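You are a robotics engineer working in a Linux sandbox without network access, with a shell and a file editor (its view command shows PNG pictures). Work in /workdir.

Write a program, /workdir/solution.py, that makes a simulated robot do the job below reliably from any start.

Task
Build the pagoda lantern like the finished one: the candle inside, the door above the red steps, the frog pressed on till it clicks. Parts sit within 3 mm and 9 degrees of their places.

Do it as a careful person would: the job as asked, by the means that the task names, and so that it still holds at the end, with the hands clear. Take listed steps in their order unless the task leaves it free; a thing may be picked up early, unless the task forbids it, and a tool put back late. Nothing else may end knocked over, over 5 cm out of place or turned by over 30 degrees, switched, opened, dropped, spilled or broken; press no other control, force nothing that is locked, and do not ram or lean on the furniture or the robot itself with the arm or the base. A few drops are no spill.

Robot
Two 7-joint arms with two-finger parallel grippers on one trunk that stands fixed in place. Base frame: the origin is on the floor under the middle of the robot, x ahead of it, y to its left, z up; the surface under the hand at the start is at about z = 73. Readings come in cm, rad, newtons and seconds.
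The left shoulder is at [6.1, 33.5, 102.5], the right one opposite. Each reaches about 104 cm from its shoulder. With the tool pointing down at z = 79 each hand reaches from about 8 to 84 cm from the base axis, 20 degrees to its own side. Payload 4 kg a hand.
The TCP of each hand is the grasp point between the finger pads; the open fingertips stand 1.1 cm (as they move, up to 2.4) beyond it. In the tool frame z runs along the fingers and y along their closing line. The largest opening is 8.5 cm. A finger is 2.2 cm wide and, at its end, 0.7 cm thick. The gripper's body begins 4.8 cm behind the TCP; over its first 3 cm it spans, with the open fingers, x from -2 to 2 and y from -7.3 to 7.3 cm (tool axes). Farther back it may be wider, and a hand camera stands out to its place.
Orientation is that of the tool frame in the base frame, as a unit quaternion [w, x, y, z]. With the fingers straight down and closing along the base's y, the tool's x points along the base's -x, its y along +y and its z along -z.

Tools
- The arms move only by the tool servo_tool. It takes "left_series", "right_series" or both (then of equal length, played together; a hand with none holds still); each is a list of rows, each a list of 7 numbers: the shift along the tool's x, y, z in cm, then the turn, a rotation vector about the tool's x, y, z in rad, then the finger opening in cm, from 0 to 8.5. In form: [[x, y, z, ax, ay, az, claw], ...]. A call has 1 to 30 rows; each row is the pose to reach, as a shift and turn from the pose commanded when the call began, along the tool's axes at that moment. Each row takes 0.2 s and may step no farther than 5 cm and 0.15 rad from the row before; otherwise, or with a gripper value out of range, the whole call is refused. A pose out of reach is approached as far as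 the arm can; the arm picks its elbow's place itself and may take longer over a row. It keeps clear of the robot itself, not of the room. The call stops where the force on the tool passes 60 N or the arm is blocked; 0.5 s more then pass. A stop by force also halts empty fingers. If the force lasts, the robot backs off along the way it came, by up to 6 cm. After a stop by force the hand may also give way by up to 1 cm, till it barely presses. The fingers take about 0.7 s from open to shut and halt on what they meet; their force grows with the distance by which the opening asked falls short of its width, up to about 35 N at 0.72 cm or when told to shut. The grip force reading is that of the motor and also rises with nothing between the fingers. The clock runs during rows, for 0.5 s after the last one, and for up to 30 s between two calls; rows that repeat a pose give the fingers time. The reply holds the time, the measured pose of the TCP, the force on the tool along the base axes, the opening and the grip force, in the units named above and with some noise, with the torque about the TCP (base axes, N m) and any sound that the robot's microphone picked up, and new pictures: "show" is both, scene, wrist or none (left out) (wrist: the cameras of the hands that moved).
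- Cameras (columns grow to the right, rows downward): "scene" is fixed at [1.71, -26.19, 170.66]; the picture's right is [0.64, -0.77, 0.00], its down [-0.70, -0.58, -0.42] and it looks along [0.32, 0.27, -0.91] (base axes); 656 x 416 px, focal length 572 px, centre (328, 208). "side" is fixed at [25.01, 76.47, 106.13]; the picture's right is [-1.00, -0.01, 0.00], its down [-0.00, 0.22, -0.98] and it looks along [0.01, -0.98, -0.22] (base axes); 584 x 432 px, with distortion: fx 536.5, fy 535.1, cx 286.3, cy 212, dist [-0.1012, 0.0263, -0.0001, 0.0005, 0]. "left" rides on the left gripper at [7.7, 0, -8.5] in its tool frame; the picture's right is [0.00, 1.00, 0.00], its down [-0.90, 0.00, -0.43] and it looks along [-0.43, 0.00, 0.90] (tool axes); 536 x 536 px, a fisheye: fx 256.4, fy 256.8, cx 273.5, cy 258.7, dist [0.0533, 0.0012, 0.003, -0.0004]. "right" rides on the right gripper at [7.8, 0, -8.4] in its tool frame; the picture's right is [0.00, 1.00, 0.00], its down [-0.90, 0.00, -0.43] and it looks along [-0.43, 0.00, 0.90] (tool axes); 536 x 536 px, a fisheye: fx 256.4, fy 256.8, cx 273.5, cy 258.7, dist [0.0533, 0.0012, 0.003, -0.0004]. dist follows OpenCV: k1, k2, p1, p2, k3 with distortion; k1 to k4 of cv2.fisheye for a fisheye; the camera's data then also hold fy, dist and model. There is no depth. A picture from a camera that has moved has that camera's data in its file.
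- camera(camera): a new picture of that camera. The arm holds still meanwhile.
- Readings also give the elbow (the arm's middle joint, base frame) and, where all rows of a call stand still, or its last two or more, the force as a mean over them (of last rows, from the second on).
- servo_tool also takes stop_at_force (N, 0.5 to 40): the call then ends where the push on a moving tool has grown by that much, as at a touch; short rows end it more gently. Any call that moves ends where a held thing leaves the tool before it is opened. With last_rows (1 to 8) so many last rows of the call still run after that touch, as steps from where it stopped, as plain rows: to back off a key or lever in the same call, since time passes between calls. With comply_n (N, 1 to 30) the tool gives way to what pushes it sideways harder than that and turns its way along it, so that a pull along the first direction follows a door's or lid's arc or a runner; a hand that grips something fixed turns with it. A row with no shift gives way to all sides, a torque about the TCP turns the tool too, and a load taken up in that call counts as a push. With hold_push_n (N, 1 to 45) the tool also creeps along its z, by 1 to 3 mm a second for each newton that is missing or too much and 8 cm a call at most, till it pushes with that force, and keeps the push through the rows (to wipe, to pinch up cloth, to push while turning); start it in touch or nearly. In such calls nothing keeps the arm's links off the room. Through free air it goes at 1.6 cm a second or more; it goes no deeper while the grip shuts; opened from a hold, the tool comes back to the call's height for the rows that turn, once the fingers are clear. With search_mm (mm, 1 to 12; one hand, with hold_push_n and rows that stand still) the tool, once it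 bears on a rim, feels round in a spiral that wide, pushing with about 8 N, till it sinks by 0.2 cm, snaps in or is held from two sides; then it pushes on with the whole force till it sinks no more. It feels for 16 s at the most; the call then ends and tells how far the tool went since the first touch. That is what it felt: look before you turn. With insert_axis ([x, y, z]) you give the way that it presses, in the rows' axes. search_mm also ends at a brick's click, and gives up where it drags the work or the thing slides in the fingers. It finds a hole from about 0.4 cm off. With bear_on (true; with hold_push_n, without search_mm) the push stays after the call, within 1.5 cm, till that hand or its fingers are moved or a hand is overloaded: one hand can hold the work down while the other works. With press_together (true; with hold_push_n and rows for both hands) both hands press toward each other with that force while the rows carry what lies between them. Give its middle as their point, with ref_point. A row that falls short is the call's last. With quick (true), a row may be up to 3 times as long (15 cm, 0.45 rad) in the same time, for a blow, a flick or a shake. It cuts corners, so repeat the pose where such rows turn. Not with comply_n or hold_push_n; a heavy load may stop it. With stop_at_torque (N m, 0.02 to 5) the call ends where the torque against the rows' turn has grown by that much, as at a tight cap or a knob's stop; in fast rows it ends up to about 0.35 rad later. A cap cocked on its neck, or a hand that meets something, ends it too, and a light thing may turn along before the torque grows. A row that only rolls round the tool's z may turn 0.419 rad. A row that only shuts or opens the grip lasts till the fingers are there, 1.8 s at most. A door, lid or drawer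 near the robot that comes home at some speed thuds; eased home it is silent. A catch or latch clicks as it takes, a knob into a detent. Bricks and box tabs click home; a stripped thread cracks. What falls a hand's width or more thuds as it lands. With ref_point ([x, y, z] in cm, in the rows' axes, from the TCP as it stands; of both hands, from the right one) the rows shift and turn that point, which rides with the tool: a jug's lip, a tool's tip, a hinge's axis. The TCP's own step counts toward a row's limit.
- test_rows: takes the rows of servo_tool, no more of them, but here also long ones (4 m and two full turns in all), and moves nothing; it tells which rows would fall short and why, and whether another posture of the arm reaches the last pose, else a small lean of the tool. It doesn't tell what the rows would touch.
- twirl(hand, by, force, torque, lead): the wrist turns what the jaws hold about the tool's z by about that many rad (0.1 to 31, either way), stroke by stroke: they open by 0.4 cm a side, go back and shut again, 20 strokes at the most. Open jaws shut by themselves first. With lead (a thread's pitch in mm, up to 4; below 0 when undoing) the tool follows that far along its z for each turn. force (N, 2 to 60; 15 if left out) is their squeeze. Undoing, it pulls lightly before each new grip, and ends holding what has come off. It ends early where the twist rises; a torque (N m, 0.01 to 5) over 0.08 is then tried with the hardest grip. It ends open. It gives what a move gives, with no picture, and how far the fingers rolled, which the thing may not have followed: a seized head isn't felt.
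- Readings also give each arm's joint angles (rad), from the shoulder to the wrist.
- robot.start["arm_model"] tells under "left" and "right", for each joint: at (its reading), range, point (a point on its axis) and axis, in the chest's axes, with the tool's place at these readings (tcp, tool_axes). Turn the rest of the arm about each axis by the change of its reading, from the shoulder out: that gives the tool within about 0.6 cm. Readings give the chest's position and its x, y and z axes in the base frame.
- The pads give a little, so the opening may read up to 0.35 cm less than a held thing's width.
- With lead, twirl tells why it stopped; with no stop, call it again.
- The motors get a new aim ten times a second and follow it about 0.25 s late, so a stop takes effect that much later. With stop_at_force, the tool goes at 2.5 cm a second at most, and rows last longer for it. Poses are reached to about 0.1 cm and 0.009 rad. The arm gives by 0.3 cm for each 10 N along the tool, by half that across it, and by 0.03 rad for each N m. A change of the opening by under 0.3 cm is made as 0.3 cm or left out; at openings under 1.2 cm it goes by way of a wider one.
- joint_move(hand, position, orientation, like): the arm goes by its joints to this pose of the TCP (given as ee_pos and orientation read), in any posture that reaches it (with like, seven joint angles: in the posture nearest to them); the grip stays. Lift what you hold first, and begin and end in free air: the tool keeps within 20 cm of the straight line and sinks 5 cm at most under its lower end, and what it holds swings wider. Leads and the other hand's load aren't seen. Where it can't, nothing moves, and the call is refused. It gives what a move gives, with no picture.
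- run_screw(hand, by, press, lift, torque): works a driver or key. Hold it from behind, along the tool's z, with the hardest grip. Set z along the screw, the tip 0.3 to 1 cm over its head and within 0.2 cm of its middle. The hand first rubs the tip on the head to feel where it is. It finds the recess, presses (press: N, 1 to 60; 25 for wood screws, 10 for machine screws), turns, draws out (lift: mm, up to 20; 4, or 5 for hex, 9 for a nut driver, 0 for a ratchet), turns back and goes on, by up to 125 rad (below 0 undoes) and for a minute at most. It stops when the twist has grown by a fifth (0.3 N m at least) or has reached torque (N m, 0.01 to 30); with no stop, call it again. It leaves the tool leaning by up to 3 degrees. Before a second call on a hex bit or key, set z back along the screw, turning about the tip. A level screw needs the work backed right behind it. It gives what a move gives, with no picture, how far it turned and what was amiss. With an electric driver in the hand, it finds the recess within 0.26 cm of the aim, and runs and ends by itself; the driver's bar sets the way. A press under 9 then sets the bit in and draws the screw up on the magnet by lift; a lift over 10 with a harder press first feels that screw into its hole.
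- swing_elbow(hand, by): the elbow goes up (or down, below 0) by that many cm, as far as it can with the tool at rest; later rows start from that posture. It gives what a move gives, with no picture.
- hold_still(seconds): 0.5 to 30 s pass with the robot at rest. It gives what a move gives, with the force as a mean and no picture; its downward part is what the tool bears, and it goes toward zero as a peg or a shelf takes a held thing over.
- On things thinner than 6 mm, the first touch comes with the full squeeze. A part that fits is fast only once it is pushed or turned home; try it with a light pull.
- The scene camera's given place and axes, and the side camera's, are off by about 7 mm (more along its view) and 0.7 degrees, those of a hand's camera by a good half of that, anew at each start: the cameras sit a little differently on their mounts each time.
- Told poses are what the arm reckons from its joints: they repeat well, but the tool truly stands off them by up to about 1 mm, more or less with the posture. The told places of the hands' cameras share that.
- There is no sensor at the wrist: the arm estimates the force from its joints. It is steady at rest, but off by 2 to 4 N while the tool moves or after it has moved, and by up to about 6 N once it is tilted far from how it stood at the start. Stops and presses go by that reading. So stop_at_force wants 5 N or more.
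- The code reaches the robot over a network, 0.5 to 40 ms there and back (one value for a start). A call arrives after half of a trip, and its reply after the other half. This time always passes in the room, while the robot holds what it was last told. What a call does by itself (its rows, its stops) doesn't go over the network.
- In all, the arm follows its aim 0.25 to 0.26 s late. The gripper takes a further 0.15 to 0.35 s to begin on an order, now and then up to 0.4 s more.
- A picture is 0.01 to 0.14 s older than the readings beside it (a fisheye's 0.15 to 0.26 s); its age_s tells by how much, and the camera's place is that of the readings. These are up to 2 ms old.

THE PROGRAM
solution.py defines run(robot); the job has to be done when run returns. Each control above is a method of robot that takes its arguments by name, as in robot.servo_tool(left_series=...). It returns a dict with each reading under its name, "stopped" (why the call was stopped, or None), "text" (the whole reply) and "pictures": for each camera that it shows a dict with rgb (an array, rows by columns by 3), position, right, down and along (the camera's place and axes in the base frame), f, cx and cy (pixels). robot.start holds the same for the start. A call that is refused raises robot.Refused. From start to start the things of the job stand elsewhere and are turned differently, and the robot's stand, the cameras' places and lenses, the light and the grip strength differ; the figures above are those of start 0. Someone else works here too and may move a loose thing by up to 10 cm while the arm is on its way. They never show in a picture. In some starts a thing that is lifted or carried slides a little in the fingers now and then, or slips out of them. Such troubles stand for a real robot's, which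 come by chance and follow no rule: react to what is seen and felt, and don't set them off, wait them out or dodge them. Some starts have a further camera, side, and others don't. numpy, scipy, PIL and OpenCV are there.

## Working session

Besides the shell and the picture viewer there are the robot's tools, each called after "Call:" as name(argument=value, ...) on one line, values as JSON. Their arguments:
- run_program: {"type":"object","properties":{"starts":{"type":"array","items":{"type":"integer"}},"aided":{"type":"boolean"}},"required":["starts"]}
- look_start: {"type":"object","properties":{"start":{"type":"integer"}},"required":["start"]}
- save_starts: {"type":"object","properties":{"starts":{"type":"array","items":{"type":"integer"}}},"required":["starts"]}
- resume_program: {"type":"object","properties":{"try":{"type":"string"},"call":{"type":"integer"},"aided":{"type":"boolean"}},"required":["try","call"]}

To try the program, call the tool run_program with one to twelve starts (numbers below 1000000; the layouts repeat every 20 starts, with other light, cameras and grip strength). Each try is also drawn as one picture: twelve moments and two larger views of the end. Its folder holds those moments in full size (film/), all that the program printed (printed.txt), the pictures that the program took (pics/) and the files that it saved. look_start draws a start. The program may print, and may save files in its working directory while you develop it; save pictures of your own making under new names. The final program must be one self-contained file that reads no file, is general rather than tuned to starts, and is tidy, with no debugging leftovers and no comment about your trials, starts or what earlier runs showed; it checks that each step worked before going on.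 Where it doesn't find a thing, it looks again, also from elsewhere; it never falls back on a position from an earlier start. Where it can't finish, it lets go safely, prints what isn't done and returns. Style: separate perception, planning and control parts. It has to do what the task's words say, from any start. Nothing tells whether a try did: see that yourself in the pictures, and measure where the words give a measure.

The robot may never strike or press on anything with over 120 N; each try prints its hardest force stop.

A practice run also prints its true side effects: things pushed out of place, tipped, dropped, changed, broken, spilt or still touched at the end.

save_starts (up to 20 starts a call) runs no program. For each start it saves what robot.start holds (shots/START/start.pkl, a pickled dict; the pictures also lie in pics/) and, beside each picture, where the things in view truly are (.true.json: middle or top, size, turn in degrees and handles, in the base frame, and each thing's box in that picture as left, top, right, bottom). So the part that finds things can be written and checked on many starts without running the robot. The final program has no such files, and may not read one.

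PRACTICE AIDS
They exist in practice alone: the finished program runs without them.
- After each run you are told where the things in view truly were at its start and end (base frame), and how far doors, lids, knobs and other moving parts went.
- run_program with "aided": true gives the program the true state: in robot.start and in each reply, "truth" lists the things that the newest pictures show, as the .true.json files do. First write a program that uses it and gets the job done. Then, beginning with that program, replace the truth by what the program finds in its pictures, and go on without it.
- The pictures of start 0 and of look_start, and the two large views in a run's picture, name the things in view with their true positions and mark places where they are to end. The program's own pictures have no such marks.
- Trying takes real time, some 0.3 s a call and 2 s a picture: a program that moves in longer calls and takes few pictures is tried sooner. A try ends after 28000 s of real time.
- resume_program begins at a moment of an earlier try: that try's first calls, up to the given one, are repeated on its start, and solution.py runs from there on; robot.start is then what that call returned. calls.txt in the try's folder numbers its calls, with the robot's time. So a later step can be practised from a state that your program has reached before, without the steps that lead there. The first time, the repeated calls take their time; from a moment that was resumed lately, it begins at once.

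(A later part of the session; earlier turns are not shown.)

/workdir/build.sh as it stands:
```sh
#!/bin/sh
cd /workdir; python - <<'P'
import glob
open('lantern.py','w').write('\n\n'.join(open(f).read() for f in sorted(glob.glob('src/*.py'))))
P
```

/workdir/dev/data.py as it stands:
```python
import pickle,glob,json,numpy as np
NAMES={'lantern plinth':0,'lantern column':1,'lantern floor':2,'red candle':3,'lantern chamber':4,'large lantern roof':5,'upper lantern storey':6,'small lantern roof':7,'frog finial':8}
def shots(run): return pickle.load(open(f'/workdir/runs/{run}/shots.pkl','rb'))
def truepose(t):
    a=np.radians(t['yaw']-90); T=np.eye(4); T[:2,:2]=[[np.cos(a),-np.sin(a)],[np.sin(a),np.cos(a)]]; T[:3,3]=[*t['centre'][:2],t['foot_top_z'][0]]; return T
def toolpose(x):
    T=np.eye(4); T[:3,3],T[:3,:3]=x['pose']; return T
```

```bash
cd /workdir; cat src/d_world.py src/f_control.py
```

```text
# ---------------------------------------------------------------------------------- perception: the scene

CONVINCING = 0.35           # the agreement from which a part counts as seen
PLAIN_DOOR = 0.6            # the margin from which the door's side counts as known


class Scene:
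    """What is known of the table and the things on it. The tower is the plinth and what is built on it."""

    def __init__(self):
        self.table = self.sample = self.tower = self.base = None
        self.built = 1
        self.loose = {}
        self.trusted = None         # where parts were known to stand upright
        self.clutter = np.zeros((0, 3))

    def things(self, without=None):
        """Shapes and poses of all known things but one loose part."""
        fixed = [(lantern(len(KINDS)), self.sample), (lantern(self.built), self.tower)]
        loose = [(kind.shape, place) for kind, place in self.loose.items() if kind is not without]
        return [(shape, place) for shape, place in fixed if place is not None] + loose

    def missing(self):
        return [PLINTH] * (self.tower is None) + [kind for kind in KINDS[self.built:] if kind not in self.loose]

    def is_doubtful(self, kind):
        """Whether a part may have fallen over: it is no longer where it was known to stand."""
        return not (kind in self.trusted and kind in self.loose and stands(self.loose[kind])
                    and np.linalg.norm((self.loose[kind] - self.trusted[kind])[:3, 3]) < 0.8)

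    def seat_of(self, kind):
        return self.tower @ pose(UP * kind.level)

    def plumb(self):
        """A shift, within the play of the pegs, that brings the tower's top back toward the plinth's axis."""
        drift = self.base - self.tower[:3, 3]
        return drift * 0.08 / max(np.linalg.norm(drift), 0.08) * (np.linalg.norm(drift) < 0.5)

    def survey(self, views):
        """Finds everything anew in pictures that together cover the table."""
        self.table = find_table(views) or self.table
        if self.table is None:
            return
        evidence = Evidence(views, self.table)
        self.sample = self._find_stack(evidence, len(KINDS), self.sample)
        towers = (self._find_stack(evidence, count, self.tower) for count in range(self.built, 0, -1))
        self.tower, self.loose = next((tower for tower in towers if tower is not None), None), {}
        evidence = Evidence(views, self.table, self.things(), wary=True)
        for kind in sorted(KINDS[self.built:], key=lambda each: -each.shape.radius):
            self._find_loose(evidence, kind)
        while self.tower is not None and self.built > 1 and self._has_fallen(evidence, KINDS[self.built - 1]):
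            self.built -= 1
        self._find_clutter(evidence)

    def _find_stack(self, evidence, count, before):
        """Finds a stack of so many parts, where it stood before or anywhere."""
        shape = lantern(count)
        for near in ([] if before is None else [before[:3, 3]]) + [None]:
            place, _ = fit(shape, evidence.search(shape, np.eye(3), QUARTER, near, 5), evidence, ON_TABLE, (4, 3))
            place = face_steps(place, evidence)
            if evidence.agreement(shape, place)[0] > CONVINCING:
                evidence.claim(shape, place)
                return place
        return None

    def _find_loose(self, evidence, kind):
        """Looks for a part in what is unexplained. True where it is there."""
        for rest in (np.eye(3), *kind.rotations(kind.lying)):
            place = evidence.search(kind.shape, rest, 2 * np.pi if tilt_of(rest) else kind.outline_turn)
            place = fit_on_table(kind, place, evidence, (4, 3))
            agreed, seen = evidence.agreement(kind.shape, place)
            if agreed > CONVINCING and seen > 0.25:
                self.loose[kind] = place
                evidence.claim(kind.shape, place)
                return True
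        return False

    def _has_fallen(self, evidence, kind):
        """Whether a part that was built in is missing from its seat and lies on the table."""
        at_seat = Evidence(evidence.views, self.table, wary=True).agreement(kind.shape, self.seat_of(kind))[0]
        return at_seat < CONVINCING and self._find_loose(evidence, kind)

    def _find_clutter(self, evidence):
        """Marks where the table is covered by something else, such as a tray or a cloth."""
        places = grid(*(np.arange(low + 1, high - 1, 0.5) for low, high in zip(self.table.low, self.table.high)), TABLE)
        covered = bare = 0
        for view, free in zip(evidence.views, evidence.free):
            pixels = view.project(places)
            wood = view.sample(cv2.blur(view.chances[[WOOD, DARK]].sum(0), (3, 3)), pixels) > 0.3
            seen = view.sample(free.astype(np.float32), pixels) > 0.9
            covered, bare = covered + (seen & ~wood), bare + (seen & wood)
        self.clutter = places[ndimage.binary_opening((covered > 0) & (bare == 0), iterations=1)]

    def _evidence_for(self, kind, views):
        evidence = Evidence(views, self.table, self.things(without=kind))
        if self.is_doubtful(kind):
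            evidence.reveal(kind.shape)
        return evidence

    def _accept(self, kind, place, evidence, least_seen):
        agreed, seen = evidence.agreement(kind.shape, place)
        if agreed < CONVINCING or seen < least_seen:
            return False
        self.loose[kind] = place
        if stands(place):
            self.trusted[kind] = place
        return True

    def examine(self, kind, views, reach):
        """Finds how a loose part lies, from near views of several sides. False where they don't show it."""
        evidence = self._evidence_for(kind, views)
        place = fit_freely(kind, apply(self.loose[kind], kind.shape.centre), reach, evidence)
        return self._accept(kind, face_wick(place, evidence) if kind is CANDLE else place, evidence, 0.2)

    def refine(self, kind, views):
        """Brings a loose part's pose up to date from near by. False where it isn't there any more."""
        evidence, place = self._evidence_for(kind, views), self.loose[kind]
        if not stands(place):
            place, _ = fit(kind.shape, place, evidence, np.array([0.2, 0.2, 0.03, 0.01, 0.01, 0.03]), (4, 3))
            return self._accept(kind, place, evidence, 0) or evidence.agreement(kind.shape, place)[1] < 0.2
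        _, place = evidence.climb(kind.shape, place, 0.4, 0 if kind.round else 0.15)
        return self._accept(kind, fit_on_table(kind, place, evidence), evidence, 0.4)

    def refine_tower(self, view, in_front=()):
        """Brings the tower's pose up to date from near by. False where it isn't there any more."""
        shape = lantern(self.built)
        others = [thing for thing in self.things() if thing[0] is not shape]
        evidence = Evidence([view], self.table, [*others, *in_front])
        place, _ = fit(shape, self.tower, evidence, np.array([0.4, 0.4, 0.1, 0, 0, 0.03]))
        if evidence.agreement(shape, place)[0] < CONVINCING:
            return False
        self.tower = upright([*place[:2, 3], TABLE], yaw_of(place))
        if self.built == 1:
            self.base = self.tower[:3, 3]
        return True

    def face(self, kind, views):
        """Turns the pose of the chamber or the frog to where these near views show its front. False where they don't."""
        evidence = Evidence(views, self.table, self.things(without=kind))
        if kind is FROG:
            self.loose[kind] = face_frog(self.loose[kind], evidence)
            return True
        self.loose[kind], margin = face_door(self.loose[kind], evidence)
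        return margin > PLAIN_DOOR

    def top_sits(self, view):
        """Whether a near view shows the tower's topmost part in its seat."""
        if not self.refine_tower(view):
            return False
        kind, evidence = KINDS[self.built - 1], Evidence([view], self.table)
        seat = self.seat_of(kind)
        place, _ = fit(kind.shape, seat, evidence, np.array([0.2, 0.2, 0.2, 0.03, 0.03, 0 if kind.round else 0.03]))
        off = np.linalg.inv(seat) @ place
        return evidence.agreement(kind.shape, place)[0] > 0.25 and np.linalg.norm(off[:3, 3]) < 0.45 and tilt_of(off) < 0.08

    def shows(self, kind, view):
        """False where a near view shows a loose part's place without it."""
        agreed, seen = self._evidence_for(kind, [view]).agreement(kind.shape, self.loose[kind])
        return agreed > 0.2 or seen < 0.2

    def has_changed(self, view):
        """Whether a view plainly shows the place of a known thing without it."""
        things = self.things()
        for shape, place in things:
            if place is not self.sample and np.linalg.norm(place[:3, 3] - view.eye) < 45:
                others = [thing for thing in things if thing[1] is not place]
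                agreed, seen = Evidence([view], self.table, others).agreement(shape, place)
                if seen > 0.7 and agreed < -0.2:
                    return True
        return False


class Hold:
    """Where a part sits in the fingers: its pose in the tool frame, kept up to date by the hand's camera.

    Parts with a rich pattern are followed by that, the others by their edges.
    """

    def __init__(self, kind, width, place, view, table):
        """Begins with a view of the part in the shut fingers, while it is still at about that place."""
        self.kind, self.width, self.table = kind, width, table
        self.pose = np.linalg.inv(view.tool) @ place
        if stands(place):
            self._watch(place, view)

    def _watch(self, place, view):
        kind = self.kind
        square = 0 if kind.round else wrap(stance_of(view.tool)[3] - yaw_of(place), QUARTER)
        slack = np.array([0.15, 0.15, 0, 0, 0, 0 if kind.round else 0.01])
        place, _ = fit(kind.shape, place @ upright((0, 0, 0), square), Evidence([view], self.table), slack, (5, 4, 3))
        self.first = self.pose = self.seen = np.linalg.inv(view.tool) @ place
        if kind in (COLUMN, FLOOR, FROG):
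            self.marks, self.pattern = self._marks(view, place)
            self.locate = self._follow_pattern
        else:
            self.locate = self._follow_edges
        self.first_seen = self.seen = np.linalg.inv(view.tool) @ self.locate(view)[0]

    def _marks(self, view, place):
        """Points of the part's visible surface, in its own frame, and the pattern on them."""
        inside = view.cover([apply(place, points) for _, points in self.kind.shape.pieces], 0) & view.clear
        pixels = view.pixels()[::2, ::2][ndimage.binary_erosion(inside, iterations=5)[::2, ::2]]
        eye, rays = apply(np.linalg.inv(place), view.eye), view.local_rays(pixels) @ view.axes.T @ place[:3, :3]
        lengths = self.kind.shape.cast(eye, rays)[0]
        met = np.isfinite(lengths)
        return eye + rays[met] * lengths[met, None], view.sample(view.pattern, pixels[None, met])[0]

    def _follow_pattern(self, view):
        posed = partial(swayed, view.tool @ self.first, upright(view.tool[:3, 3], stance_of(view.tool)[3]))

        def misfit(change):
            pattern = view.sample(view.pattern, view.project(apply(posed(change), self.marks))[None])[0]
            return unit(pattern.ravel()) - unit(self.pattern.ravel())

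        turns = np.arange(-0.24, 0.25, 0.08) if self.kind.round else (0,)
        tries = [np.array([x, 0, z, 0, 0, yaw]) for x in np.arange(-0.3, 0.31, 0.1) for z in np.arange(-1.3, 0.81, 0.1) for yaw in turns]
        change = min(tries, key=lambda each: np.linalg.norm(misfit(each)))
        slack = np.array([0.15, 0.03, 0.5, 0.003, 0.03, 0.1 if self.kind.round else 0.005])
        for _ in range(10):
            slopes = np.column_stack([(misfit(change + step) - misfit(change - step)) / (2 * step.sum())
                                      for step in np.diag([0.02] * 3 + [0.01] * 3)])
            change -= np.linalg.solve(500 * slopes.T @ slopes + np.diag(slack ** -2), 500 * slopes.T @ misfit(change) + change / slack ** 2)
        return posed(change), 1 - misfit(change) @ misfit(change) / 2

    def _follow_edges(self, view):
        shape, evidence, expected = self.kind.shape, Evidence([view], self.table), view.tool @ self.seen
        pivot, slack = upright(view.tool[:3, 3], stance_of(view.tool)[3]), np.array([0.12, 0.03, 0.5, 0.003, 0.03, 0.005])
        fits = [fit(shape, shifted(expected, UP * slide), evidence, slack, (6, 4, 3), expected, pivot) for slide in (0, -0.35, -0.7, 0.35)]
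        place = max(fits, key=lambda entry: entry[1] * (1.15 if entry is fits[0] else 1))[0]
        return place, evidence.agreement(shape, place)[0]

    def update(self, view):
        """Takes in how the part has slid since it was gripped. False where it isn't to be made out."""
        place, self.likeness = self.locate(view)
        if self.likeness > CONVINCING:
            self.seen = np.linalg.inv(view.tool) @ place
            self.pose = self.seen @ np.linalg.inv(self.first_seen) @ self.first
        return self.likeness > CONVINCING

    def stance_for(self, place):
        """The stance that brings the part to a place."""
        stance = stance_of(place @ np.linalg.inv(self.pose))
        stance[:3] += place[:3, 3] - (tool_pose(stance) @ self.pose)[:3, 3]
        return stance
# ---------------------------------------------------------------------------------- control

class Setback(Exception):
    """A step didn't go as planned."""


class Arm:
    """One arm with its gripper and its camera. Both arms keep the same readings up to date."""

    def __init__(self, robot, name, readings):
        self.robot, self.name, self.readings = robot, name, readings
        self.side = 1 if name == 'left' else -1
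        self.model = Kinematics(readings['arm_model'][name], pose(readings['chest position'], np.array(readings['chest axes']).T))
        self.home, self.parking = np.array([42, 8 * self.side, HIGH]), np.array([30, 50 * self.side, HIGH])
        self.aim, self.opening = self.tool(), 8.5       # what the arm was last told
        self.mounts, self.mount_error, self.calibrated = [], np.zeros(6), False
        self.snapped = False                            # whether a snap was heard, and no pop since

    def read(self, name):
        return np.array(self.readings[f'{self.name}_{name}'], float)

    def tool(self):
        return pose(self.read('ee_pos'), Rotation.from_quat(np.roll(self.read('orientation'), -1)).as_matrix())

    def stance(self, near_yaw=0.0):
        return stance_of(self.tool(), near_yaw)

    def joints(self):
        return self.read('joint angles')

    def push(self):
        return self.read('ft_force')[2]

    def look(self):
        picture = self.robot.camera(camera=self.name)['pictures'][self.name]
        self.mounts.append(np.linalg.inv(self.tool()) @ camera_pose(picture))
        tool = camera_pose(picture) @ np.linalg.inv(squared(np.mean(self.mounts, axis=0)))
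        return View(picture, self.mount_error, tool, float(np.clip(self.read('grip_width'), 0, 8.5)))

    def _call(self, control, aim, **arguments):
        """Runs one control that should end at the pose aim. True where it ended at the touch that was asked for."""
        try:
            reply = control(**arguments)
        except self.robot.Refused as refusal:
            raise Setback(f'the {self.name} arm refused: {refusal}') from refusal
        self.readings.update(reply)
        heard = str(reply.get('heard', ''))
        if 'snap' in heard or 'pop' in heard:
            self.snapped = heard.rfind('snap') > heard.rfind('pop')
        tool = self.tool()
        if reply['stopped']:
            self.aim = tool
        elif self.push() > 5:
            self.aim = aim
        else:
            self.aim = squared(0.65 * aim + 0.35 * tool) if np.linalg.norm((aim - tool)[:3, 3]) < 0.5 else tool
        if reply['stopped'] and 'as was asked' not in reply['stopped']:
            raise Setback(reply['stopped'])
        return bool(reply['stopped'])

    def grip(self, opening):
        """Drives the fingers to an opening and tells where they halted."""
        self.opening = float(np.clip(opening, 0, 8.5))
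        self._call(self.robot.servo_tool, self.aim, **{f'{self.name}_series': [[0, 0, 0, 0, 0, 0, self.opening]]})
        return float(self.read('grip_width'))

    def _rows(self, waypoints):
        """Takes as many poses off the list as fit into one call; returns them as moves from the present aim."""
        moves, reached = [np.eye(4)], self.aim
        while waypoints and len(moves) <= 20 and np.linalg.norm(turn_vector(moves[-1])) < 1.5:
            step = np.linalg.inv(reached) @ waypoints[0]
            share = 1 / max(np.linalg.norm(step[:3, 3]) / 4.5, np.linalg.norm(turn_vector(step)) / 0.135, 1)
            reached = waypoints.pop(0) if share == 1 else reached @ pose(share * step[:3, 3], turn(share * turn_vector(step)))
            moves.append(np.linalg.inv(self.aim) @ reached)
        return moves[1:]

    def follow(self, legs, step=3.5, touch=None):
        """Moves along legs of stances, so many cm a row. True where a touch of that force ended the move."""
        waypoints = [tool_pose(stance) for leg in legs if np.ptp(leg, axis=0).max() > 0.01
                     for stance in (*resample(leg, step, 0.13)[1:], leg[-1])]
        options = {} if touch is None else {'stop_at_force': touch}
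        while waypoints:
            moves = self._rows(waypoints)
            rows, aim = [[*move[:3, 3].tolist(), *turn_vector(move).tolist(), self.opening] for move in moves], self.aim @ moves[-1]
            if self._call(self.robot.servo_tool, aim, **{f'{self.name}_series': rows}, **options):
                return True
            gap = np.linalg.inv(aim) @ self.tool()
            if self.push() < 12 and (np.linalg.norm(gap[:3, 3]) > 1.5 or np.linalg.norm(turn_vector(gap)) > 0.2):
                raise Setback(f'the {self.name} arm falls short of its aim')
        return False

    def move(self, goal, step=3.5, touch=None):
        """Moves straight to a stance near by. True where a touch ended the move."""
        return self.follow([np.array([stance_of(self.aim, goal[3]), goal])], step, touch)

    def feel(self, goal, step, force=6):
        """Moves straight toward a stance. True where something is in the way: it stops the hand twice at one place."""
        stops = []
        while self.move(goal, step, force + min(len(stops), 3)):
            stops.append(self.stance()[:3])
            if len(stops) > 6 or (len(stops) > 1 and np.linalg.norm(stops[-1] - stops[-2]) < 0.12):
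                return True
        return False

    def settle(self, goal):
        """Moves to a stance near by and corrects till it is there exactly."""
        for _ in range(3):
            self.move(goal, 1.5)
            gap = self.stance(goal[3]) - goal
            if np.linalg.norm(gap[:3]) < 0.08 and np.linalg.norm(gap[3:]) < 0.015:
                return
        if np.linalg.norm(gap[:3]) > 0.3 or np.linalg.norm(gap[3:]) > 0.04:
            raise Setback(f'the {self.name} arm falls short of its aim')

    def press(self, force, give):
        """Bears down in small steps till something snaps, the force is reached or the hand sinks by more than give.

        Then eases off to a light push.
        """
        start, self.snapped = self.stance(), False
        for depth in np.arange(0.25, 6, 0.25):
            self.move(raised(start, -depth), 0.125)
            if self.snapped or self.push() > force or start[2] - self.stance()[2] > give:
                break
        self.move(raised(self.stance(), -0.3), 0.5)

    def rise(self, by):
        """Moves straight up, but no higher than needed to clear everything."""
        stance = self.stance()
        room = min(HIGH, self.model.ceiling(stance)) - stance[2]
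        if room > 1:
            self.move(raised(stance, min(by, room)))

    def withdraw(self, position):
        """Goes high over everything to a position, turning with the arm so as to spare the wrist."""
        start = self.stance()
        yaw = start[3] + self.model.bearing(position) - self.model.bearing(start)
        self.follow(overhead(self.model, start, np.array([*position, yaw, 0])))

    def park(self):
        if np.linalg.norm(self.stance()[:3] - self.parking) > 5:
            self.withdraw(self.parking)

    def travel(self, trip):
        """Makes a trip with the empty hand."""
        if trip.posture is not None:
            self.withdraw(self.home + 8 * UP)
            above = tool_pose(raised(trip.home, 8))
            self._call(self.robot.joint_move, above, hand=self.name, position=above[:3, 3].tolist(), like=trip.posture.tolist(),
                       orientation=np.roll(Rotation.from_matrix(above[:3, :3]).as_quat(), 1).tolist())
            self.move(trip.home)
        self.follow(trip.legs)
```

```bash
cd /workdir; cat src/e_plan.py; cat dev/rec.py
```

```text
# ---------------------------------------------------------------------------------- planning
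# A stance is a pose of the tool with its closing line level: x, y, z, yaw and pitch. At yaw 0 the
# camera is on the robot's side of the hand; a pitch below 0 points the fingers away from the camera.

HIGH = TABLE + 37           # the hand clears a finished lantern at this height
LOOK = 6.0                  # the hand looks at a part from this far above the grip
ARRIVE = 4.0                # a part comes in this far above its seat
HANDY = np.array([42, -6])  # where both hands work with ease


def tool_pose(stance):
    return pose(stance[:3], turn(UP * stance[3]) @ np.diag([-1.0, 1, -1]) @ turn([0, stance[4], 0]))


def stance_of(tool, near_yaw=0.0):
    yaw = np.arctan2(-tool[0, 1], tool[1, 1])
    return np.array([*tool[:3, 3], near_yaw + wrap(yaw - near_yaw), np.arctan2(tool[2, 0], -tool[2, 2])])


def raised(stance, by):
    return stance + [0, 0, by, 0, 0]


def resample(stances, step, swing):
    """The same path in even steps of at most that length and angle."""
    stances = np.asarray(stances, float)
    moves = np.diff(stances, axis=0)
    effort = np.maximum(np.linalg.norm(moves[:, :3], axis=1) / step, np.linalg.norm(moves[:, 3:], axis=1) / swing)
    along = np.r_[0, np.cumsum(effort + 1e-9)]
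    marks = np.linspace(0, along[-1], int(np.ceil(along[-1])) + 1)
    return np.column_stack([np.interp(marks, along, column) for column in stances.T])


class Kinematics:
    """Foresees the joint angles of one arm, which follows a path with the least joint motion."""
    LENGTH = 71.5           # from the shoulder to the wrist
    MARGINS = np.array([0.15, 0.15, 0.15, 0.15, 0.15, 0.1, 0.25])
    POSTURES = np.array([[-0.15, 0.53, -0.8, 1.34, 0.37, 1.42, 0], [0.25, 0.4, 0, 1.5, 0, 1.3, 0], [0.6, 0.5, 0.8, 1.45, -0.4, 1.4, 0]])

    def __init__(self, model, chest):
        self.reference, self.limits = np.array(model['at']), np.array(model['range'])
        self.points, self.axes = apply(chest, np.array(model['point'])), unit(np.array(model['axis']) @ chest[:3, :3].T)
        self.tool = chest @ pose(model['tcp'], Rotation.from_matrix(np.array(model['tool_axes']).T).as_matrix())
        self.shoulder, self.wrist = self.points[1], apply(np.linalg.inv(self.tool), self.points[5])

    def forward(self, joints):
        """The tool's pose, and each joint's place and axis."""
        motion, points, axes = np.eye(4), [], []
        for point, axis, angle in zip(self.points, self.axes, joints - self.reference):
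            points.append(apply(motion, point))
            axes.append(motion[:3, :3] @ axis)
            rotation = cv2.Rodrigues(axis * angle)[0]
            motion = motion @ pose(point - rotation @ point, rotation)
        return motion @ self.tool, np.array(points), np.array(axes)

    def solve(self, joints, target, rounds):
        for _ in range(rounds):
            tool, points, axes = self.forward(joints)
            gap = np.r_[(target - tool)[:3, 3] / 100, turn_vector(target @ np.linalg.inv(tool))]
            jacobian = np.vstack([np.cross(axes, tool[:3, 3] - points).T / 100, axes.T])
            step = jacobian.T @ np.linalg.solve(jacobian @ jacobian.T + 1e-4 * np.eye(6), gap)
            joints = joints + step / max(1, np.abs(step).max() / 0.5)
        return joints

    def bearing(self, position):
        return np.arctan2(position[1] - self.shoulder[1], position[0] - self.shoulder[0])

    def ceiling(self, stance):
        """How high the TCP can go from a stance."""
        wrist = apply(tool_pose(stance), self.wrist) - self.shoulder
        return stance[2] - wrist[2] + np.sqrt(max(self.LENGTH ** 2 - wrist[:2] @ wrist[:2], 0))

    def reaches(self, stance):
        """Whether the arm gets to a stance, clear of the trunk, and can leave it upward."""
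        wrist = apply(tool_pose(stance), self.wrist)
        return 28 < np.linalg.norm(wrist - self.shoulder) < self.LENGTH and wrist[0] > 12 and self.ceiling(stance) > TABLE + 24

    def postures(self, stance):
        """Joint angles for a stance with the elbow out, up and in."""
        for seed in self.POSTURES:
            yaw = stance_of(self.forward(seed)[0])[3]
            joints = self.solve(seed, tool_pose([*stance[:3], yaw, stance[4]]), 8)
            joints[6] = wrap(joints[6] + np.sign(self.forward(joints)[2][6, 2]) * (stance[3] - yaw))
            yield self.solve(joints, tool_pose(stance), 4)

    def trace(self, joints, stances, ground=None):
        """The joint angles at the path's end; None where it nears a limit or brings the elbow or the forearm low."""
        low = np.minimum(self.limits[:, 0] + self.MARGINS, joints - 0.02)
        high = np.maximum(self.limits[:, 1] - self.MARGINS, joints + 0.02)
        for stance in resample(stances, 4, 0.25)[1:]:
            before, joints = joints, self.solve(joints, tool_pose(stance), 2)
            tool, points, _ = self.forward(joints)
            if (np.any((joints < low) | (joints > high)) or np.abs(joints - before).max() > 0.6 or joints[5] < 0.15
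                    or np.linalg.norm(tool[:3, 3] - stance[:3]) > 0.5 or points[3, 2] < TABLE + 36):
                return None
            forearm = np.linspace(points[5], points[3], 12)
            if ground is not None and np.any(ground.heights[ground.cells(forearm)] > forearm[:, 2] - 4.5):
                return None
        return joints


@cache
def hand_points(opening):
    """Points all over the gripper, its camera and the wrist, in the tool frame."""
    tip, gap = fingertip(opening), opening / 2
    parts = [box((-2, 2), (-4.3, 4.3), (-4.8, -10)), box((-5.3, -3), (-2, 2), (-8.2, -12.5)),
             box((3, 10.1), (-1.3, 1.3), (-8.3, -11.8)), box((0, 8.1), (-4.6, 4.6), (-13.8, -16.5)),
             block(-16, -10, 3.9, 3.9), block(-36, -16, 4.8, 4.8)]
    links = [np.vstack([box((-1.5, 1.5), (side * gap, side * (gap + 3.3)), (tip - 4.1,)),
                        box((-2, 2), (0, side * (5.4 + 0.3 * gap)), (-6.5, -9.5))]) for side in (-1, 1)]
    fingers = [np.vstack([box((-1.1, 1.1), (side * gap, side * (gap + 0.75)), (tip,)),
                          box((-1.3, 1.3), (side * gap, side * (gap + 1.5)), (tip - 3.9,))]) for side in (-1, 1)]
    return np.vstack([outer_points(Shape([(DARK, points) for points in group], spacing))
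                      for group, spacing in ((parts, 4.0), (links, 2.0), (fingers, 1.2))])


def outer_points(shape, step=1.2):
    """A thin cloud of points on a shape's edges and faces."""
    along = np.concatenate([np.linspace(*edge, 2 + int(np.linalg.norm(edge[1] - edge[0]) / step)) for edge in shape.edges])
    points = np.vstack([shape.corners, along, shape.skin[0]])
    return points[np.unique(np.round(points / (0.55 * max(shape.spacing, step))), axis=0, return_index=True)[1]]


@cache
def part_points(kind):
    return outer_points(kind.shape)


class Ground:
    """A height map of the table, the things on it and the wall, grown by a margin."""
    CELL, CORNER, SIZE = 0.25, np.array([0.0, -80.0]), (440, 640)

    def __init__(self, scene, without, margin):
        self.heights = np.full(self.SIZE, TABLE, np.float32)
        self.heights[self.cells(scene.clutter)] = TABLE + 3
        for shape, place in scene.things(without):
            for _, points in shape.pieces:
                points, mask = apply(place, points), np.zeros(self.SIZE, np.uint8)
                cv2.fillConvexPoly(mask, cv2.convexHull(np.column_stack(self.cells(points)[::-1]).astype(np.int32)), 1)
                if place is scene.sample:
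                    mask = cv2.dilate(mask, np.ones((5, 5)))
                self.heights[mask > 0] = np.maximum(self.heights[mask > 0], points[:, 2].max())
        size = 2 * round(margin / self.CELL) + 1
        self.heights = cv2.dilate(self.heights, cv2.getStructuringElement(cv2.MORPH_ELLIPSE, (size, size)))
        self.heights[int((scene.table.high[0] - self.CORNER[0]) / self.CELL):] = np.inf

    def cells(self, points):
        index = np.rint((points[..., :2] - self.CORNER) / self.CELL).astype(int)
        return index[..., 0].clip(0, self.SIZE[0] - 1), index[..., 1].clip(0, self.SIZE[1] - 1)

    def lowest(self, body, stance):
        """How low the TCP may go at a stance before these points of the tool frame touch."""
        points = apply(tool_pose([*stance[:2], 0, *stance[3:]]), body)
        return (self.heights[self.cells(points)] - points[:, 2]).max()


def route(ground, body, start, goal, clearance, vias):
    """A path from start to goal that stays low but clear: its legs up, across and down. None where there's none."""
    options = [[start, goal]] + [[start, [*via, 0, *start[3:]], [*via, 0, *goal[3:]], goal] for via in vias]
    best, least = None, np.inf
    for corners in options:
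        path = resample(np.array(corners) * [1, 1, 0, 1, 1], 1.2, 0.12)
        if 8 * len(path) > least:
            continue
        needed = np.array([ground.lowest(body, stance) for stance in path]) + clearance
        needed[[0, -1]] = np.maximum(needed[[0, -1]], [start[2], goal[2]])
        steps = np.arange(len(path))
        path[:, 2] = (needed - 2.0 * np.maximum(np.abs(steps[:, None] - steps) - 1, 0)).max(1)
        cost = (path[:, 2] - TABLE + 2).sum()
        if cost < least and path[:, 2].max() < HIGH + 5:
            best, least = [np.array([start, path[0]]), path, np.array([path[-1], goal])], cost
    return best


@dataclass
class Trip:
    """The way of an empty hand to a stance; posture and home are set where the arm has to re-form first."""
    legs: list
    joints: np.ndarray
    posture: np.ndarray = None
    home: np.ndarray = None


def overhead(model, start, goal):
    """The legs of a way that passes over everything, as high as the arm reaches."""
    across = resample([raised(stance, max(HIGH - stance[2], 0)) for stance in (start, goal)], 3, 0.12)
    across[:, 2] = [min(stance[2], model.ceiling(stance)) for stance in across]
    return [np.array([start, across[0]]), across, np.array([across[-1], goal])]


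def trips(arm, goal, find_legs, ground=None):
    """The trips to a stance that the arm's joints allow, first those that begin in its present posture."""
    start = arm.stance()
    direct = start[3] + wrap(goal[3] - start[3])
    starts = [(None, start, yaw) for yaw in (direct, direct - 2 * np.pi * np.sign(direct - start[3]))]
    yaw = goal[3] + arm.model.bearing(arm.home) - arm.model.bearing(goal)
    homes = [np.array([*arm.home, yaw + extra, 0]) for extra in (-0.8 * arm.side, 0.8 * arm.side)]
    postures = ((joints, home, goal[3]) for home in homes for joints in arm.model.postures(home) if abs(joints[6]) < 2.8)
    for posture, begin, yaw in itertools.chain(starts, postures):
        legs = find_legs(begin, np.array([*goal[:3], yaw, goal[4]]))
        joints = legs and arm.model.trace(arm.joints() if posture is None else posture, np.vstack(legs), ground)
        if joints is not None:
            yield Trip(legs, joints, posture, begin)


@dataclass(eq=False)
class Grasp:
    """One way of taking a part."""
    pose: np.ndarray        # of the tool, in the part's frame
    stance: np.ndarray
    width: float
    opening: float
    cost: float


@dataclass
class Transfer:
    """How a part is taken and where it goes."""
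    arm: 'Arm'
    trip: Trip
    grasp: Grasp
    target: np.ndarray      # the part's pose at the end
    way: np.ndarray         # the stances that take it across


def grasp_pose(side, pitch, level, width, depth):
    """The tool's pose in a part's frame, with the fingertips that deep beyond a point of the part's axis."""
    return tool_pose([0, 0, level, side, pitch]) @ pose(UP * (depth - fingertip(width)))


def upright_grasps(kind):
    """Grasps of a standing part, as (cost, pose, width); the lowest corner of the fingertips is at its grip height."""
    depth = 0.3 if kind in (LARGE_ROOF, SMALL_ROOF) else 0.7
    steepest = 25 if kind in (LARGE_ROOF, SMALL_ROOF, FROG) else 40
    for side in np.arange(0, 2 * np.pi - 0.01, np.pi / 6 if kind.round else QUARTER):
        askew = abs(wrap(side, QUARTER)) * (kind is FROG)       # square to the roof, the fingertips pass its neck
        for pitch in np.radians([each for each in (0, -8, 8, -16, 16, -24, 24, -32, 32, -40) if abs(each) <= steepest]):
            for higher in (0, 0.9) if kind in (FLOOR, STOREY) else (0,):
                level = kind.grip + higher + depth * np.cos(pitch) + 1.1 * abs(np.sin(pitch))
                cost = 12 * abs(pitch) + 3 * max(pitch, 0) + 12 * askew + 10 * higher
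                yield cost, grasp_pose(side, pitch, level, kind.width, depth), kind.width


def lying_grasps(kind, place):
    """Grasps of a part that lies or leans, as (cost, pose, width). They close along the line about which it has tipped."""
    first = np.arctan2(place[2, 1], place[2, 0]) if kind.round else 0
    for side in first + np.arange(4) * QUARTER:
        straight = place @ tool_pose([0, 0, 0, side, 0])
        if abs(straight[2, 1]) < 0.4:
            for (level, width), depth, pitch in itertools.product(kind.handles, (0.7, 0.0), np.radians(np.arange(-40, 61, 10))):
                grasp = grasp_pose(side, pitch - stance_of(straight)[4], level, width, depth)
                yield 3 * pitch ** 2 + 10 * abs(straight[2, 1]) - 3 * depth, grasp, width


class Planner:
    """Finds collision-free ways for the hands in the scene as it is known now."""

    def __init__(self, scene, moving=None):
        self.scene, self.kind = scene, moving
        self.near, self.around = Ground(scene, moving, 0.25), Ground(scene, moving, 1.0)
        self.everything, self.wide = Ground(scene, None, 1.0), Ground(scene, moving, 5.0)

    def vias(self, start, goal):
        low, high = self.scene.table.low, self.scene.table.high
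        middle = (start[:2] + goal[:2]) / 2
        spots = [middle + offset for offset in ((0, 0), (-8, 0), (-16, 0), (0, -10), (0, 10))]
        spots += [end[:2] + offset for end in (start, goal) for offset in ((-12, 0), (-8, -12), (-8, 12))]
        return np.clip(spots, low + 8, high - 12)

    def trips(self, arm, goal):
        """Ways for an empty hand to a stance near the table, the simplest first."""
        body = hand_points(8.5)
        clearance = np.clip(goal[2] - self.everything.lowest(body, goal), 4, 7.5)
        return trips(arm, goal, lambda begin, end: route(self.everything, body, begin, end, clearance, self.vias(begin, end)), self.wide)

    def allows(self, arm, stance):
        return arm.model.reaches(stance) and self.everything.lowest(hand_points(8.5), stance) < stance[2] - 1.5

    def visit(self, arm, goal):
        """A way to a stance from which to look; None where there's none."""
        return next(self.trips(arm, goal), None) if self.allows(arm, goal) else None

    def calibration_stances(self, arm):
        """Stances round one open spot of the table, from which the arm's camera sees it from all sides."""
        table, wanted = self.scene.table, np.array([42, 12 * arm.side, TABLE])
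        spots = grid(*(np.arange(low + 10, high - 14, 3) for low, high in zip(table.low, table.high)), TABLE).reshape(-1, 3)
        ways = np.array([(0, 26, 0), (0, 13, 0.35), (0, 15, -0.35), (1, 13, 0), (2, 13, 0), (1, 19, 0)])
        for spot in sorted(spots, key=lambda each: np.linalg.norm(each - wanted)):
            stances = [np.array([*(spot + UP * height), quarters * QUARTER * arm.side, pitch]) for quarters, height, pitch in ways]
            if all(self.allows(arm, stance) for stance in stances):
                return stances
        return []

    def lookouts(self, arm, place, ways):
        """Stances that look at a thing from all sides, as (cost, stance). A way is a height, a standoff and a pitch."""
        easiest = arm.model.bearing(place[:3, 3]) + 0.4 * arm.side
        for (rank, (height, standoff, pitch)), k in itertools.product(enumerate(ways), range(8)):
            yaw = yaw_of(place) + (k + 1) * np.pi / 4
            stance = np.array([*apply(upright(place[:3, 3], yaw), np.array([-standoff, 0, height])), yaw, pitch])
            if self.allows(arm, stance):
                yield 2 * rank + 1.5 * (k % 2) + abs(wrap(yaw - easiest)), stance

    def carry(self, hold, width, start, goal):
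        """The legs of a way for the hand with the moving part in it."""
        body = np.vstack([hand_points(width), apply(hold, part_points(self.kind))])
        return route(self.around, body, start, goal, 1.8, self.vias(start, goal))

    def grasps(self):
        """The grasps of the moving part that leave room for the hand, each with the widest opening that fits."""
        kind, place = self.kind, self.scene.loose[self.kind]
        upward = tilt_of(place) < 0.1
        for cost, grasp, width in upright_grasps(kind) if upward else lying_grasps(kind, place):
            stance = stance_of(place @ grasp)
            for spare in (1.8, 1.3, 0.9):
                opening = min(round(width + spare, 2), 8.5)
                if self.near.lowest(hand_points(opening), stance) < stance[2] - 0.1:
                    if upward or kind.shape.depth(apply(grasp, hand_points(opening))).min() > 0:
                        yield Grasp(grasp, stance, width, opening, cost + 3 * (1.8 - spare))
                    break

    def drops(self, arm, grasp, targets):
        """The stances in which an arm can leave the part at one of the targets, as (cost, target, stance)."""
        released = hand_points(min(round(grasp.width + 1.2, 2), 8.5))
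        for cost, target in targets:
            drop = stance_of(target @ grasp.pose, grasp.stance[3])
            peg = 1.2 * (np.linalg.norm((target - self.scene.tower)[:2, 3]) < 1)
            if arm.model.reaches(drop) and arm.model.reaches(raised(drop, LOOK)) and self.near.lowest(released, drop) < drop[2] + peg:
                sweep = drop[3] - grasp.stance[3]
                for each in (sweep, sweep - np.copysign(2 * np.pi, sweep)):
                    yield cost + 1.2 * abs(each), target, np.array([*drop[:3], grasp.stance[3] + each, drop[4]])

    def transfer(self, arms, targets, shunned):
        """The best way to bring the moving part to a target; None where there's none.

        arms holds (cost, arm); targets gives the (cost, pose) for a grasp; shunned lists the (arm, stance) of failed grasps.
        """
        options = []
        for grasp, (arm_cost, arm) in itertools.product(self.grasps(), arms):
            stance = grasp.stance
            if arm.model.reaches(stance) and arm.model.reaches(raised(stance, LOOK)):
                failed = sum(arm is other and abs(wrap(stance[3] - tried[3])) < 0.4 for other, tried in shunned)
                cost = grasp.cost + arm_cost + 4 * failed + 0.3 * abs(wrap(stance[3] - arm.model.bearing(stance) - 0.6 * arm.side))
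                options += [(cost + extra, arm, grasp, target, drop) for extra, target, drop in self.drops(arm, grasp, targets(self, grasp))]
        arrivals = cache(lambda arm, grasp: list(self.trips(arm, raised(grasp.stance, LOOK))))
        options = (option for option in sorted(options, key=lambda option: option[0]) if arrivals(*option[1:3]))
        for _, arm, grasp, target, drop in itertools.islice(options, 150):
            legs = self.carry(np.linalg.inv(grasp.pose), grasp.width, grasp.stance, raised(drop, ARRIVE))
            for trip in arrivals(arm, grasp) if legs else ():
                path = np.vstack([raised(grasp.stance, LOOK), *legs, drop, raised(drop, LOOK)])
                if arm.model.trace(trip.joints, path, self.wide) is not None:
                    return Transfer(arm, trip, grasp, target, legs[1])
        return None

    def way_aside(self, arm, hold):
        """The legs and the target that get rid of a held part, even if it hangs lower than is known; None where there are none."""
        grasp = Grasp(np.linalg.inv(hold.pose), arm.stance(), hold.width, hold.width, 0)
        hanging = np.linalg.inv(arm.tool()) @ shifted(arm.tool() @ hold.pose, -3 * UP)
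        for _, target, drop in sorted(self.drops(arm, grasp, self.free_places(grasp)), key=lambda option: option[0])[:60]:
            legs = self.carry(hanging, hold.width, grasp.stance, raised(drop, ARRIVE + 1))
            if legs and arm.model.trace(arm.joints(), np.vstack([*legs, drop]), self.wide) is not None:
                return legs, target
        return None

    def seats(self, grasp):
        """The poses in which the moving part may sit on the tower, as (cost, pose)."""
        yaws = np.arange(0, 2 * np.pi - 0.01, self.kind.symmetry or np.pi / 6)
        return [(0, self.scene.seat_of(self.kind) @ upright((0, 0, 0), yaw)) for yaw in yaws]

    def free_places(self, grasp):
        """Poses on open spots in which a grasp can leave the part upright, or as nearly so as it can, as (cost, pose)."""
        lean = stance_of(grasp.pose)[4]
        for pitch in {np.clip(lean, *limits) for limits in ((-0.7, 1.05), (-0.5, 0.8))}:
            if abs(lean - pitch) < max(0.55, abs(wrap(lean - grasp.stance[4])) - 1.1):
                for (cost, spot), yaw in itertools.product(self.free_spots, grasp.stance[3] + np.arange(6) * np.pi / 3):
                    rotation = tool_pose([0, 0, 0, yaw, pitch])[:3, :3] @ grasp.pose[:3, :3].T
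                    yield cost + 12 * abs(lean - pitch) + 3 * pitch ** 2, self.kind.shape.resting(rotation, spot)

    @cached_property
    def free_spots(self):
        """Places on the table with room for the moving part and the hand round it, as (cost, position)."""
        room = ndimage.distance_transform_edt(self.everything.heights <= TABLE) * Ground.CELL
        table = self.scene.table
        spots = grid(*(np.arange(low + 7, high - 9, 1.5) for low, high in zip(table.low, table.high)), TABLE).reshape(-1, 3)
        spare = room[self.near.cells(spots)] - np.linalg.norm(self.kind.shape.corners[:, :2], axis=1).max()
        costs = 0.12 * np.linalg.norm(spots[:, :2] - HANDY, axis=1) - np.minimum(spare, 5)
        costs += 0.5 * np.maximum(0, 18 - np.linalg.norm(spots - self.scene.sample[:3, 3], axis=1))
        costs[spare < 0.5] = np.inf
        chosen = []
        while len(chosen) < 5 and np.isfinite(costs.min()):
            chosen.append((costs.min(), spots[costs.argmin()]))
            costs[np.linalg.norm(spots - chosen[-1][1], axis=1) < 7] = np.inf
        return chosen
"""Recorder, replay and logging around the real program (development only)."""
import pickle, time, glob, os, traceback, numpy as np, cv2
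from data import NAMES, truepose
np.set_printoptions(precision=2,suppress=True,linewidth=220)
def pack(r):
    r=dict(r); r['pictures']={c:{**p,'rgb':cv2.imencode('.png',p['rgb'])[1]} for c,p in (r.get('pictures') or {}).items()}; return r
def unpack(r):
    r=dict(r); r['pictures']={c:{**p,'rgb':cv2.imdecode(p['rgb'],1)} for c,p in r['pictures'].items()}; return r
class Recorder:
    def __init__(s,robot):
        s.robot=robot; s.start=robot.start; s.Refused=robot.Refused; s.log=[('start',{},pack(robot.start))]; s.truth={}; s.note(robot.start)
    def note(s,r):
        for t in r.get('truth') or []: s.truth[t['name']]=t
        s.last=r
    def __getattr__(s,name):
        def call(**a):
            try: r=getattr(s.robot,name)(**a)
            except s.Refused as e: s.log.append((name,a,str(e))); raise
            s.log.append((name,a,pack(r))); s.note(r); return r
        return call
    def n(s): return len(s.log)-1
class End(BaseException): pass
class Replay:
    class Refused(Exception): pass
    def __init__(s,run,until=1e9):
        s.rec=pickle.load(open(glob.glob(f'/workdir/runs/{run}/log.pkl')[0],'rb')); s.start=unpack(s.rec[0][2]); s.i=0; s.until=until
    def __getattr__(s,name):
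        def call(**a):
            s.i+=1
            if s.i>=len(s.rec) or s.i>s.until: raise End()
            while s.rec[s.i][0]!=name:
                if name=='camera' or s.rec[s.i][0]=='joint_move':
                    s.i+=1
                    if s.i>=len(s.rec): raise End()
                else:
                    s.i-=1; j=s.i
                    while j and (s.rec[j][0]=='camera' or isinstance(s.rec[j][2],str)): j-=1
                    return {**unpack(s.rec[j][2]),'stopped':None}
            r=s.rec[s.i][2]
            if isinstance(r,str): raise s.Refused(r)
            return unpack(r)
        return call
def views(run,L):
    """All views of a run with the final calibration: list of (call, hand, View, truth)."""
    rec=pickle.load(open(glob.glob(f'/workdir/runs/{run}/log.pkl')[0],'rb')); mounts=pickle.load(open(glob.glob(f'/workdir/runs/{run}/mounts.pkl')[0],'rb')); last=rec[0][2]; out={}; M={'left':[],'right':[]}
    for i,(name,a,r) in enumerate(rec):
        if name=='camera':
            h=a['camera']; T=L.pose(last[h+'_ee_pos'],L.Rotation.from_quat(np.roll(last[h+'_orientation'],-1)).as_matrix())
            C=L.camera_pose(r['pictures'][h]); M[h].append(np.linalg.inv(T)@C); T=C@np.linalg.inv(L.squared(np.mean(M[h],0)))
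            v=L.View(unpack(r)['pictures'][h],mounts[h],T,min(max(last[h+'_grip_width'],0),8.5)); v.truth={t['name']:t for t in r.get('truth') or []}; v.hand=h; out[i]=v
        elif not isinstance(r,str): last=r
    return out
def run(L,robot,save=True):
    R=Recorder(robot); import logs; B=logs.attach(L,R,save); t=time.time()
    try: L.run(R)
    except Exception: traceback.print_exc(file=__import__('sys').stdout)
    finally:
        print('calls',R.n(),'cpu',round(time.process_time()),'real',round(time.time()-t))
        if save:
            pickle.dump(R.log,open('log.pkl','wb')); pickle.dump({a.name:a.mount_error for a in (B[0].left,B[0].right)},open('mounts.pkl','wb'))
```

```bash
cd /workdir; cat dev/logs.py; cat dev/ed.py; cat dev/data.py; ./build.sh; python -c "import lantern"
```

```text
import numpy as np, builtins
from data import NAMES, truepose
TN={i:n for n,i in NAMES.items()}
def attach(L,R,save):
    B=[]
    if not hasattr(L,'_orig'): L._orig={}
    F=open('log.txt','w') if save else None
    def say(*a): builtins.print('%3d'%R.n(),*a,file=F,flush=True)
    def loud(*a):
        say(*a)
        if save and 'is in place' not in a[0]: builtins.print(R.n(),a[0].replace('Setback: ','')[:75])
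    L.print=loud; L.say=say
    def wrap(cls,name,after):
        if not hasattr(cls,name): return
        f=L._orig.setdefault((cls,name),getattr(cls,name))
        def g(*a,**k):
            r=f(*a,**k); after(r,*a,**k); return r
        setattr(cls,name,g)
    def vs(kind,P):
        t=R.truth.get(TN[L.KINDS.index(kind)])
        if not t: return ''
        if t['tilt']>4 or L.tilt_of(P)>.05: return 'cerr %s tilt %d true %d z %.1f'%(L.apply(P,kind.shape.centre)-t['centre'],np.degrees(L.tilt_of(P)),t['tilt'],t['centre'][2])
        T=truepose(t); return 'err %s %d tilt %s'%(P[:3,3]-T[:3,3],round(np.degrees(L.wrap(L.yaw_of(P)-L.yaw_of(T),kind.symmetry))) if kind.symmetry else 0,t['tilt'])
    def six(P): return '%s %s'%(P[:3,3],np.degrees(L.turn_vector(P)).round(1))
    wrap(L.Builder,'__init__',lambda r,b,robot:B.append(b))
    wrap(L.Scene,'survey',lambda r,s,v:say('survey',len(v),'built',s.built,'missing',[k.name for k in s.missing()],'tipped',[(k.name,round(np.degrees(L.tilt_of(p)))) for k,p in s.loose.items() if L.tilt_of(p)>.1]))
    wrap(L,'calibrate',lambda r,*a:say('calib',r[0][:3],np.degrees(r[0][3:]),r[1]))
    wrap(L.Scene,'refine',lambda r,s,k,v:say('  refine',k.name,r,vs(k,s.loose[k])))
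    f=L._orig.setdefault((L.Scene,'examine'),L.Scene.examine)
    def ex(s,k,v,reach):
        import pickle
        snap=dict(kind=L.KINDS.index(k),n=R.n(),count=len(v),reach=reach,table=(s.table.low,s.table.high),sample=s.sample,tower=s.tower,built=s.built,clutter=s.clutter,loose={L.KINDS.index(a):b for a,b in s.loose.items()},truth=dict(R.truth))
        if save: pickle.dump(snap,open('exam%03d.pkl'%R.n(),'wb'))
        r=f(s,k,v,reach); say('EXAMINE',k.name,len(v),r,vs(k,s.loose[k])); return r
    L.Scene.examine=ex
    wrap(L.Scene,'face',lambda r,s,k,v:say('  face',k.name,r,vs(k,s.loose[k])))
    wrap(L.Builder,'door_faces_steps',lambda r,b:say('  door',r))
    wrap(L.Scene,'refine_tower',lambda r,s,*a:say('  tower',r,s.tower[:2,3],round(np.degrees(L.yaw_of(s.tower)),1),vs(L.PLINTH,s.tower)))
    wrap(L.Planner,'transfer',lambda r,p,*a:say('plan',p.kind.name,r and (r.arm.name,'reform' if r.trip.posture is not None else '',np.degrees(r.trip.legs[-1][-1][3:]).round(),np.degrees(r.way[-1,3:]-r.way[0,3:]).round(),r.grasp.opening,round(np.degrees(L.tilt_of(r.target)))),'' if r else '%d grasps'%len(list(p.grasps()))))
    wrap(L.Hold,'_watch',lambda r,h,place,v:say('  hold moved',six(np.linalg.inv(place)@v.tool@h.pose),'bias',(np.linalg.inv(h.first)@h.first_seen)[:3,3]))
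    wrap(L.Hold,'update',lambda r,h,v:say('  slid',r,six(np.linalg.inv(h.first)@h.pose)))
    wrap(L.Scene,'top_sits',lambda r,s,v:say('  top',r,vs(L.KINDS[s.built-1],s.seat_of(L.KINDS[s.built-1]))))
    def moved(r,arm,goal,step=3.5,touch=None):
        b=B[0]
        if step<.4 or r:
            gap=(arm.tool()@b.hold.pose)[2,3]-b.scene.seat_of(b.hold.kind)[2,3] if b.hold else arm.stance()[2]-goal[2]
            say('  push',touch,r,'gap %.2f'%gap,arm.read('ft_force'),R.last.get('heard',''))
    wrap(L.Arm,'move',moved)
    def called(r,arm,control,aim,**a):
        if R.last.get('heard'): say('  heard',R.last['heard'])
        if 'like' in a: say('  joint_move',np.array(a['like']),arm.joints())
    wrap(L.Arm,'_call',called)
    return B
def sub(f,a,b):
    f='/workdir/src/'+f; s=open(f).read(); assert s.count(a)==1,(f,s.count(a),a[:60]); open(f,'w').write(s.replace(a,b))
def between(f,a,b,new):
    f='/workdir/src/'+f; s=open(f).read(); i=s.index(a); j=s.index(b,i) if b else len(s); open(f,'w').write(s[:i]+new+s[j:])
import pickle,glob,json,numpy as np
NAMES={'lantern plinth':0,'lantern column':1,'lantern floor':2,'red candle':3,'lantern chamber':4,'large lantern roof':5,'upper lantern storey':6,'small lantern roof':7,'frog finial':8}
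def shots(run): return pickle.load(open(f'/workdir/runs/{run}/shots.pkl','rb'))
def truepose(t):
    a=np.radians(t['yaw']-90); T=np.eye(4); T[:2,:2]=[[np.cos(a),-np.sin(a)],[np.sin(a),np.cos(a)]]; T[:3,3]=[*t['centre'][:2],t['foot_top_z'][0]]; return T
def toolpose(x):
    T=np.eye(4); T[:3,3],T[:3,:3]=x['pose']; return T
```

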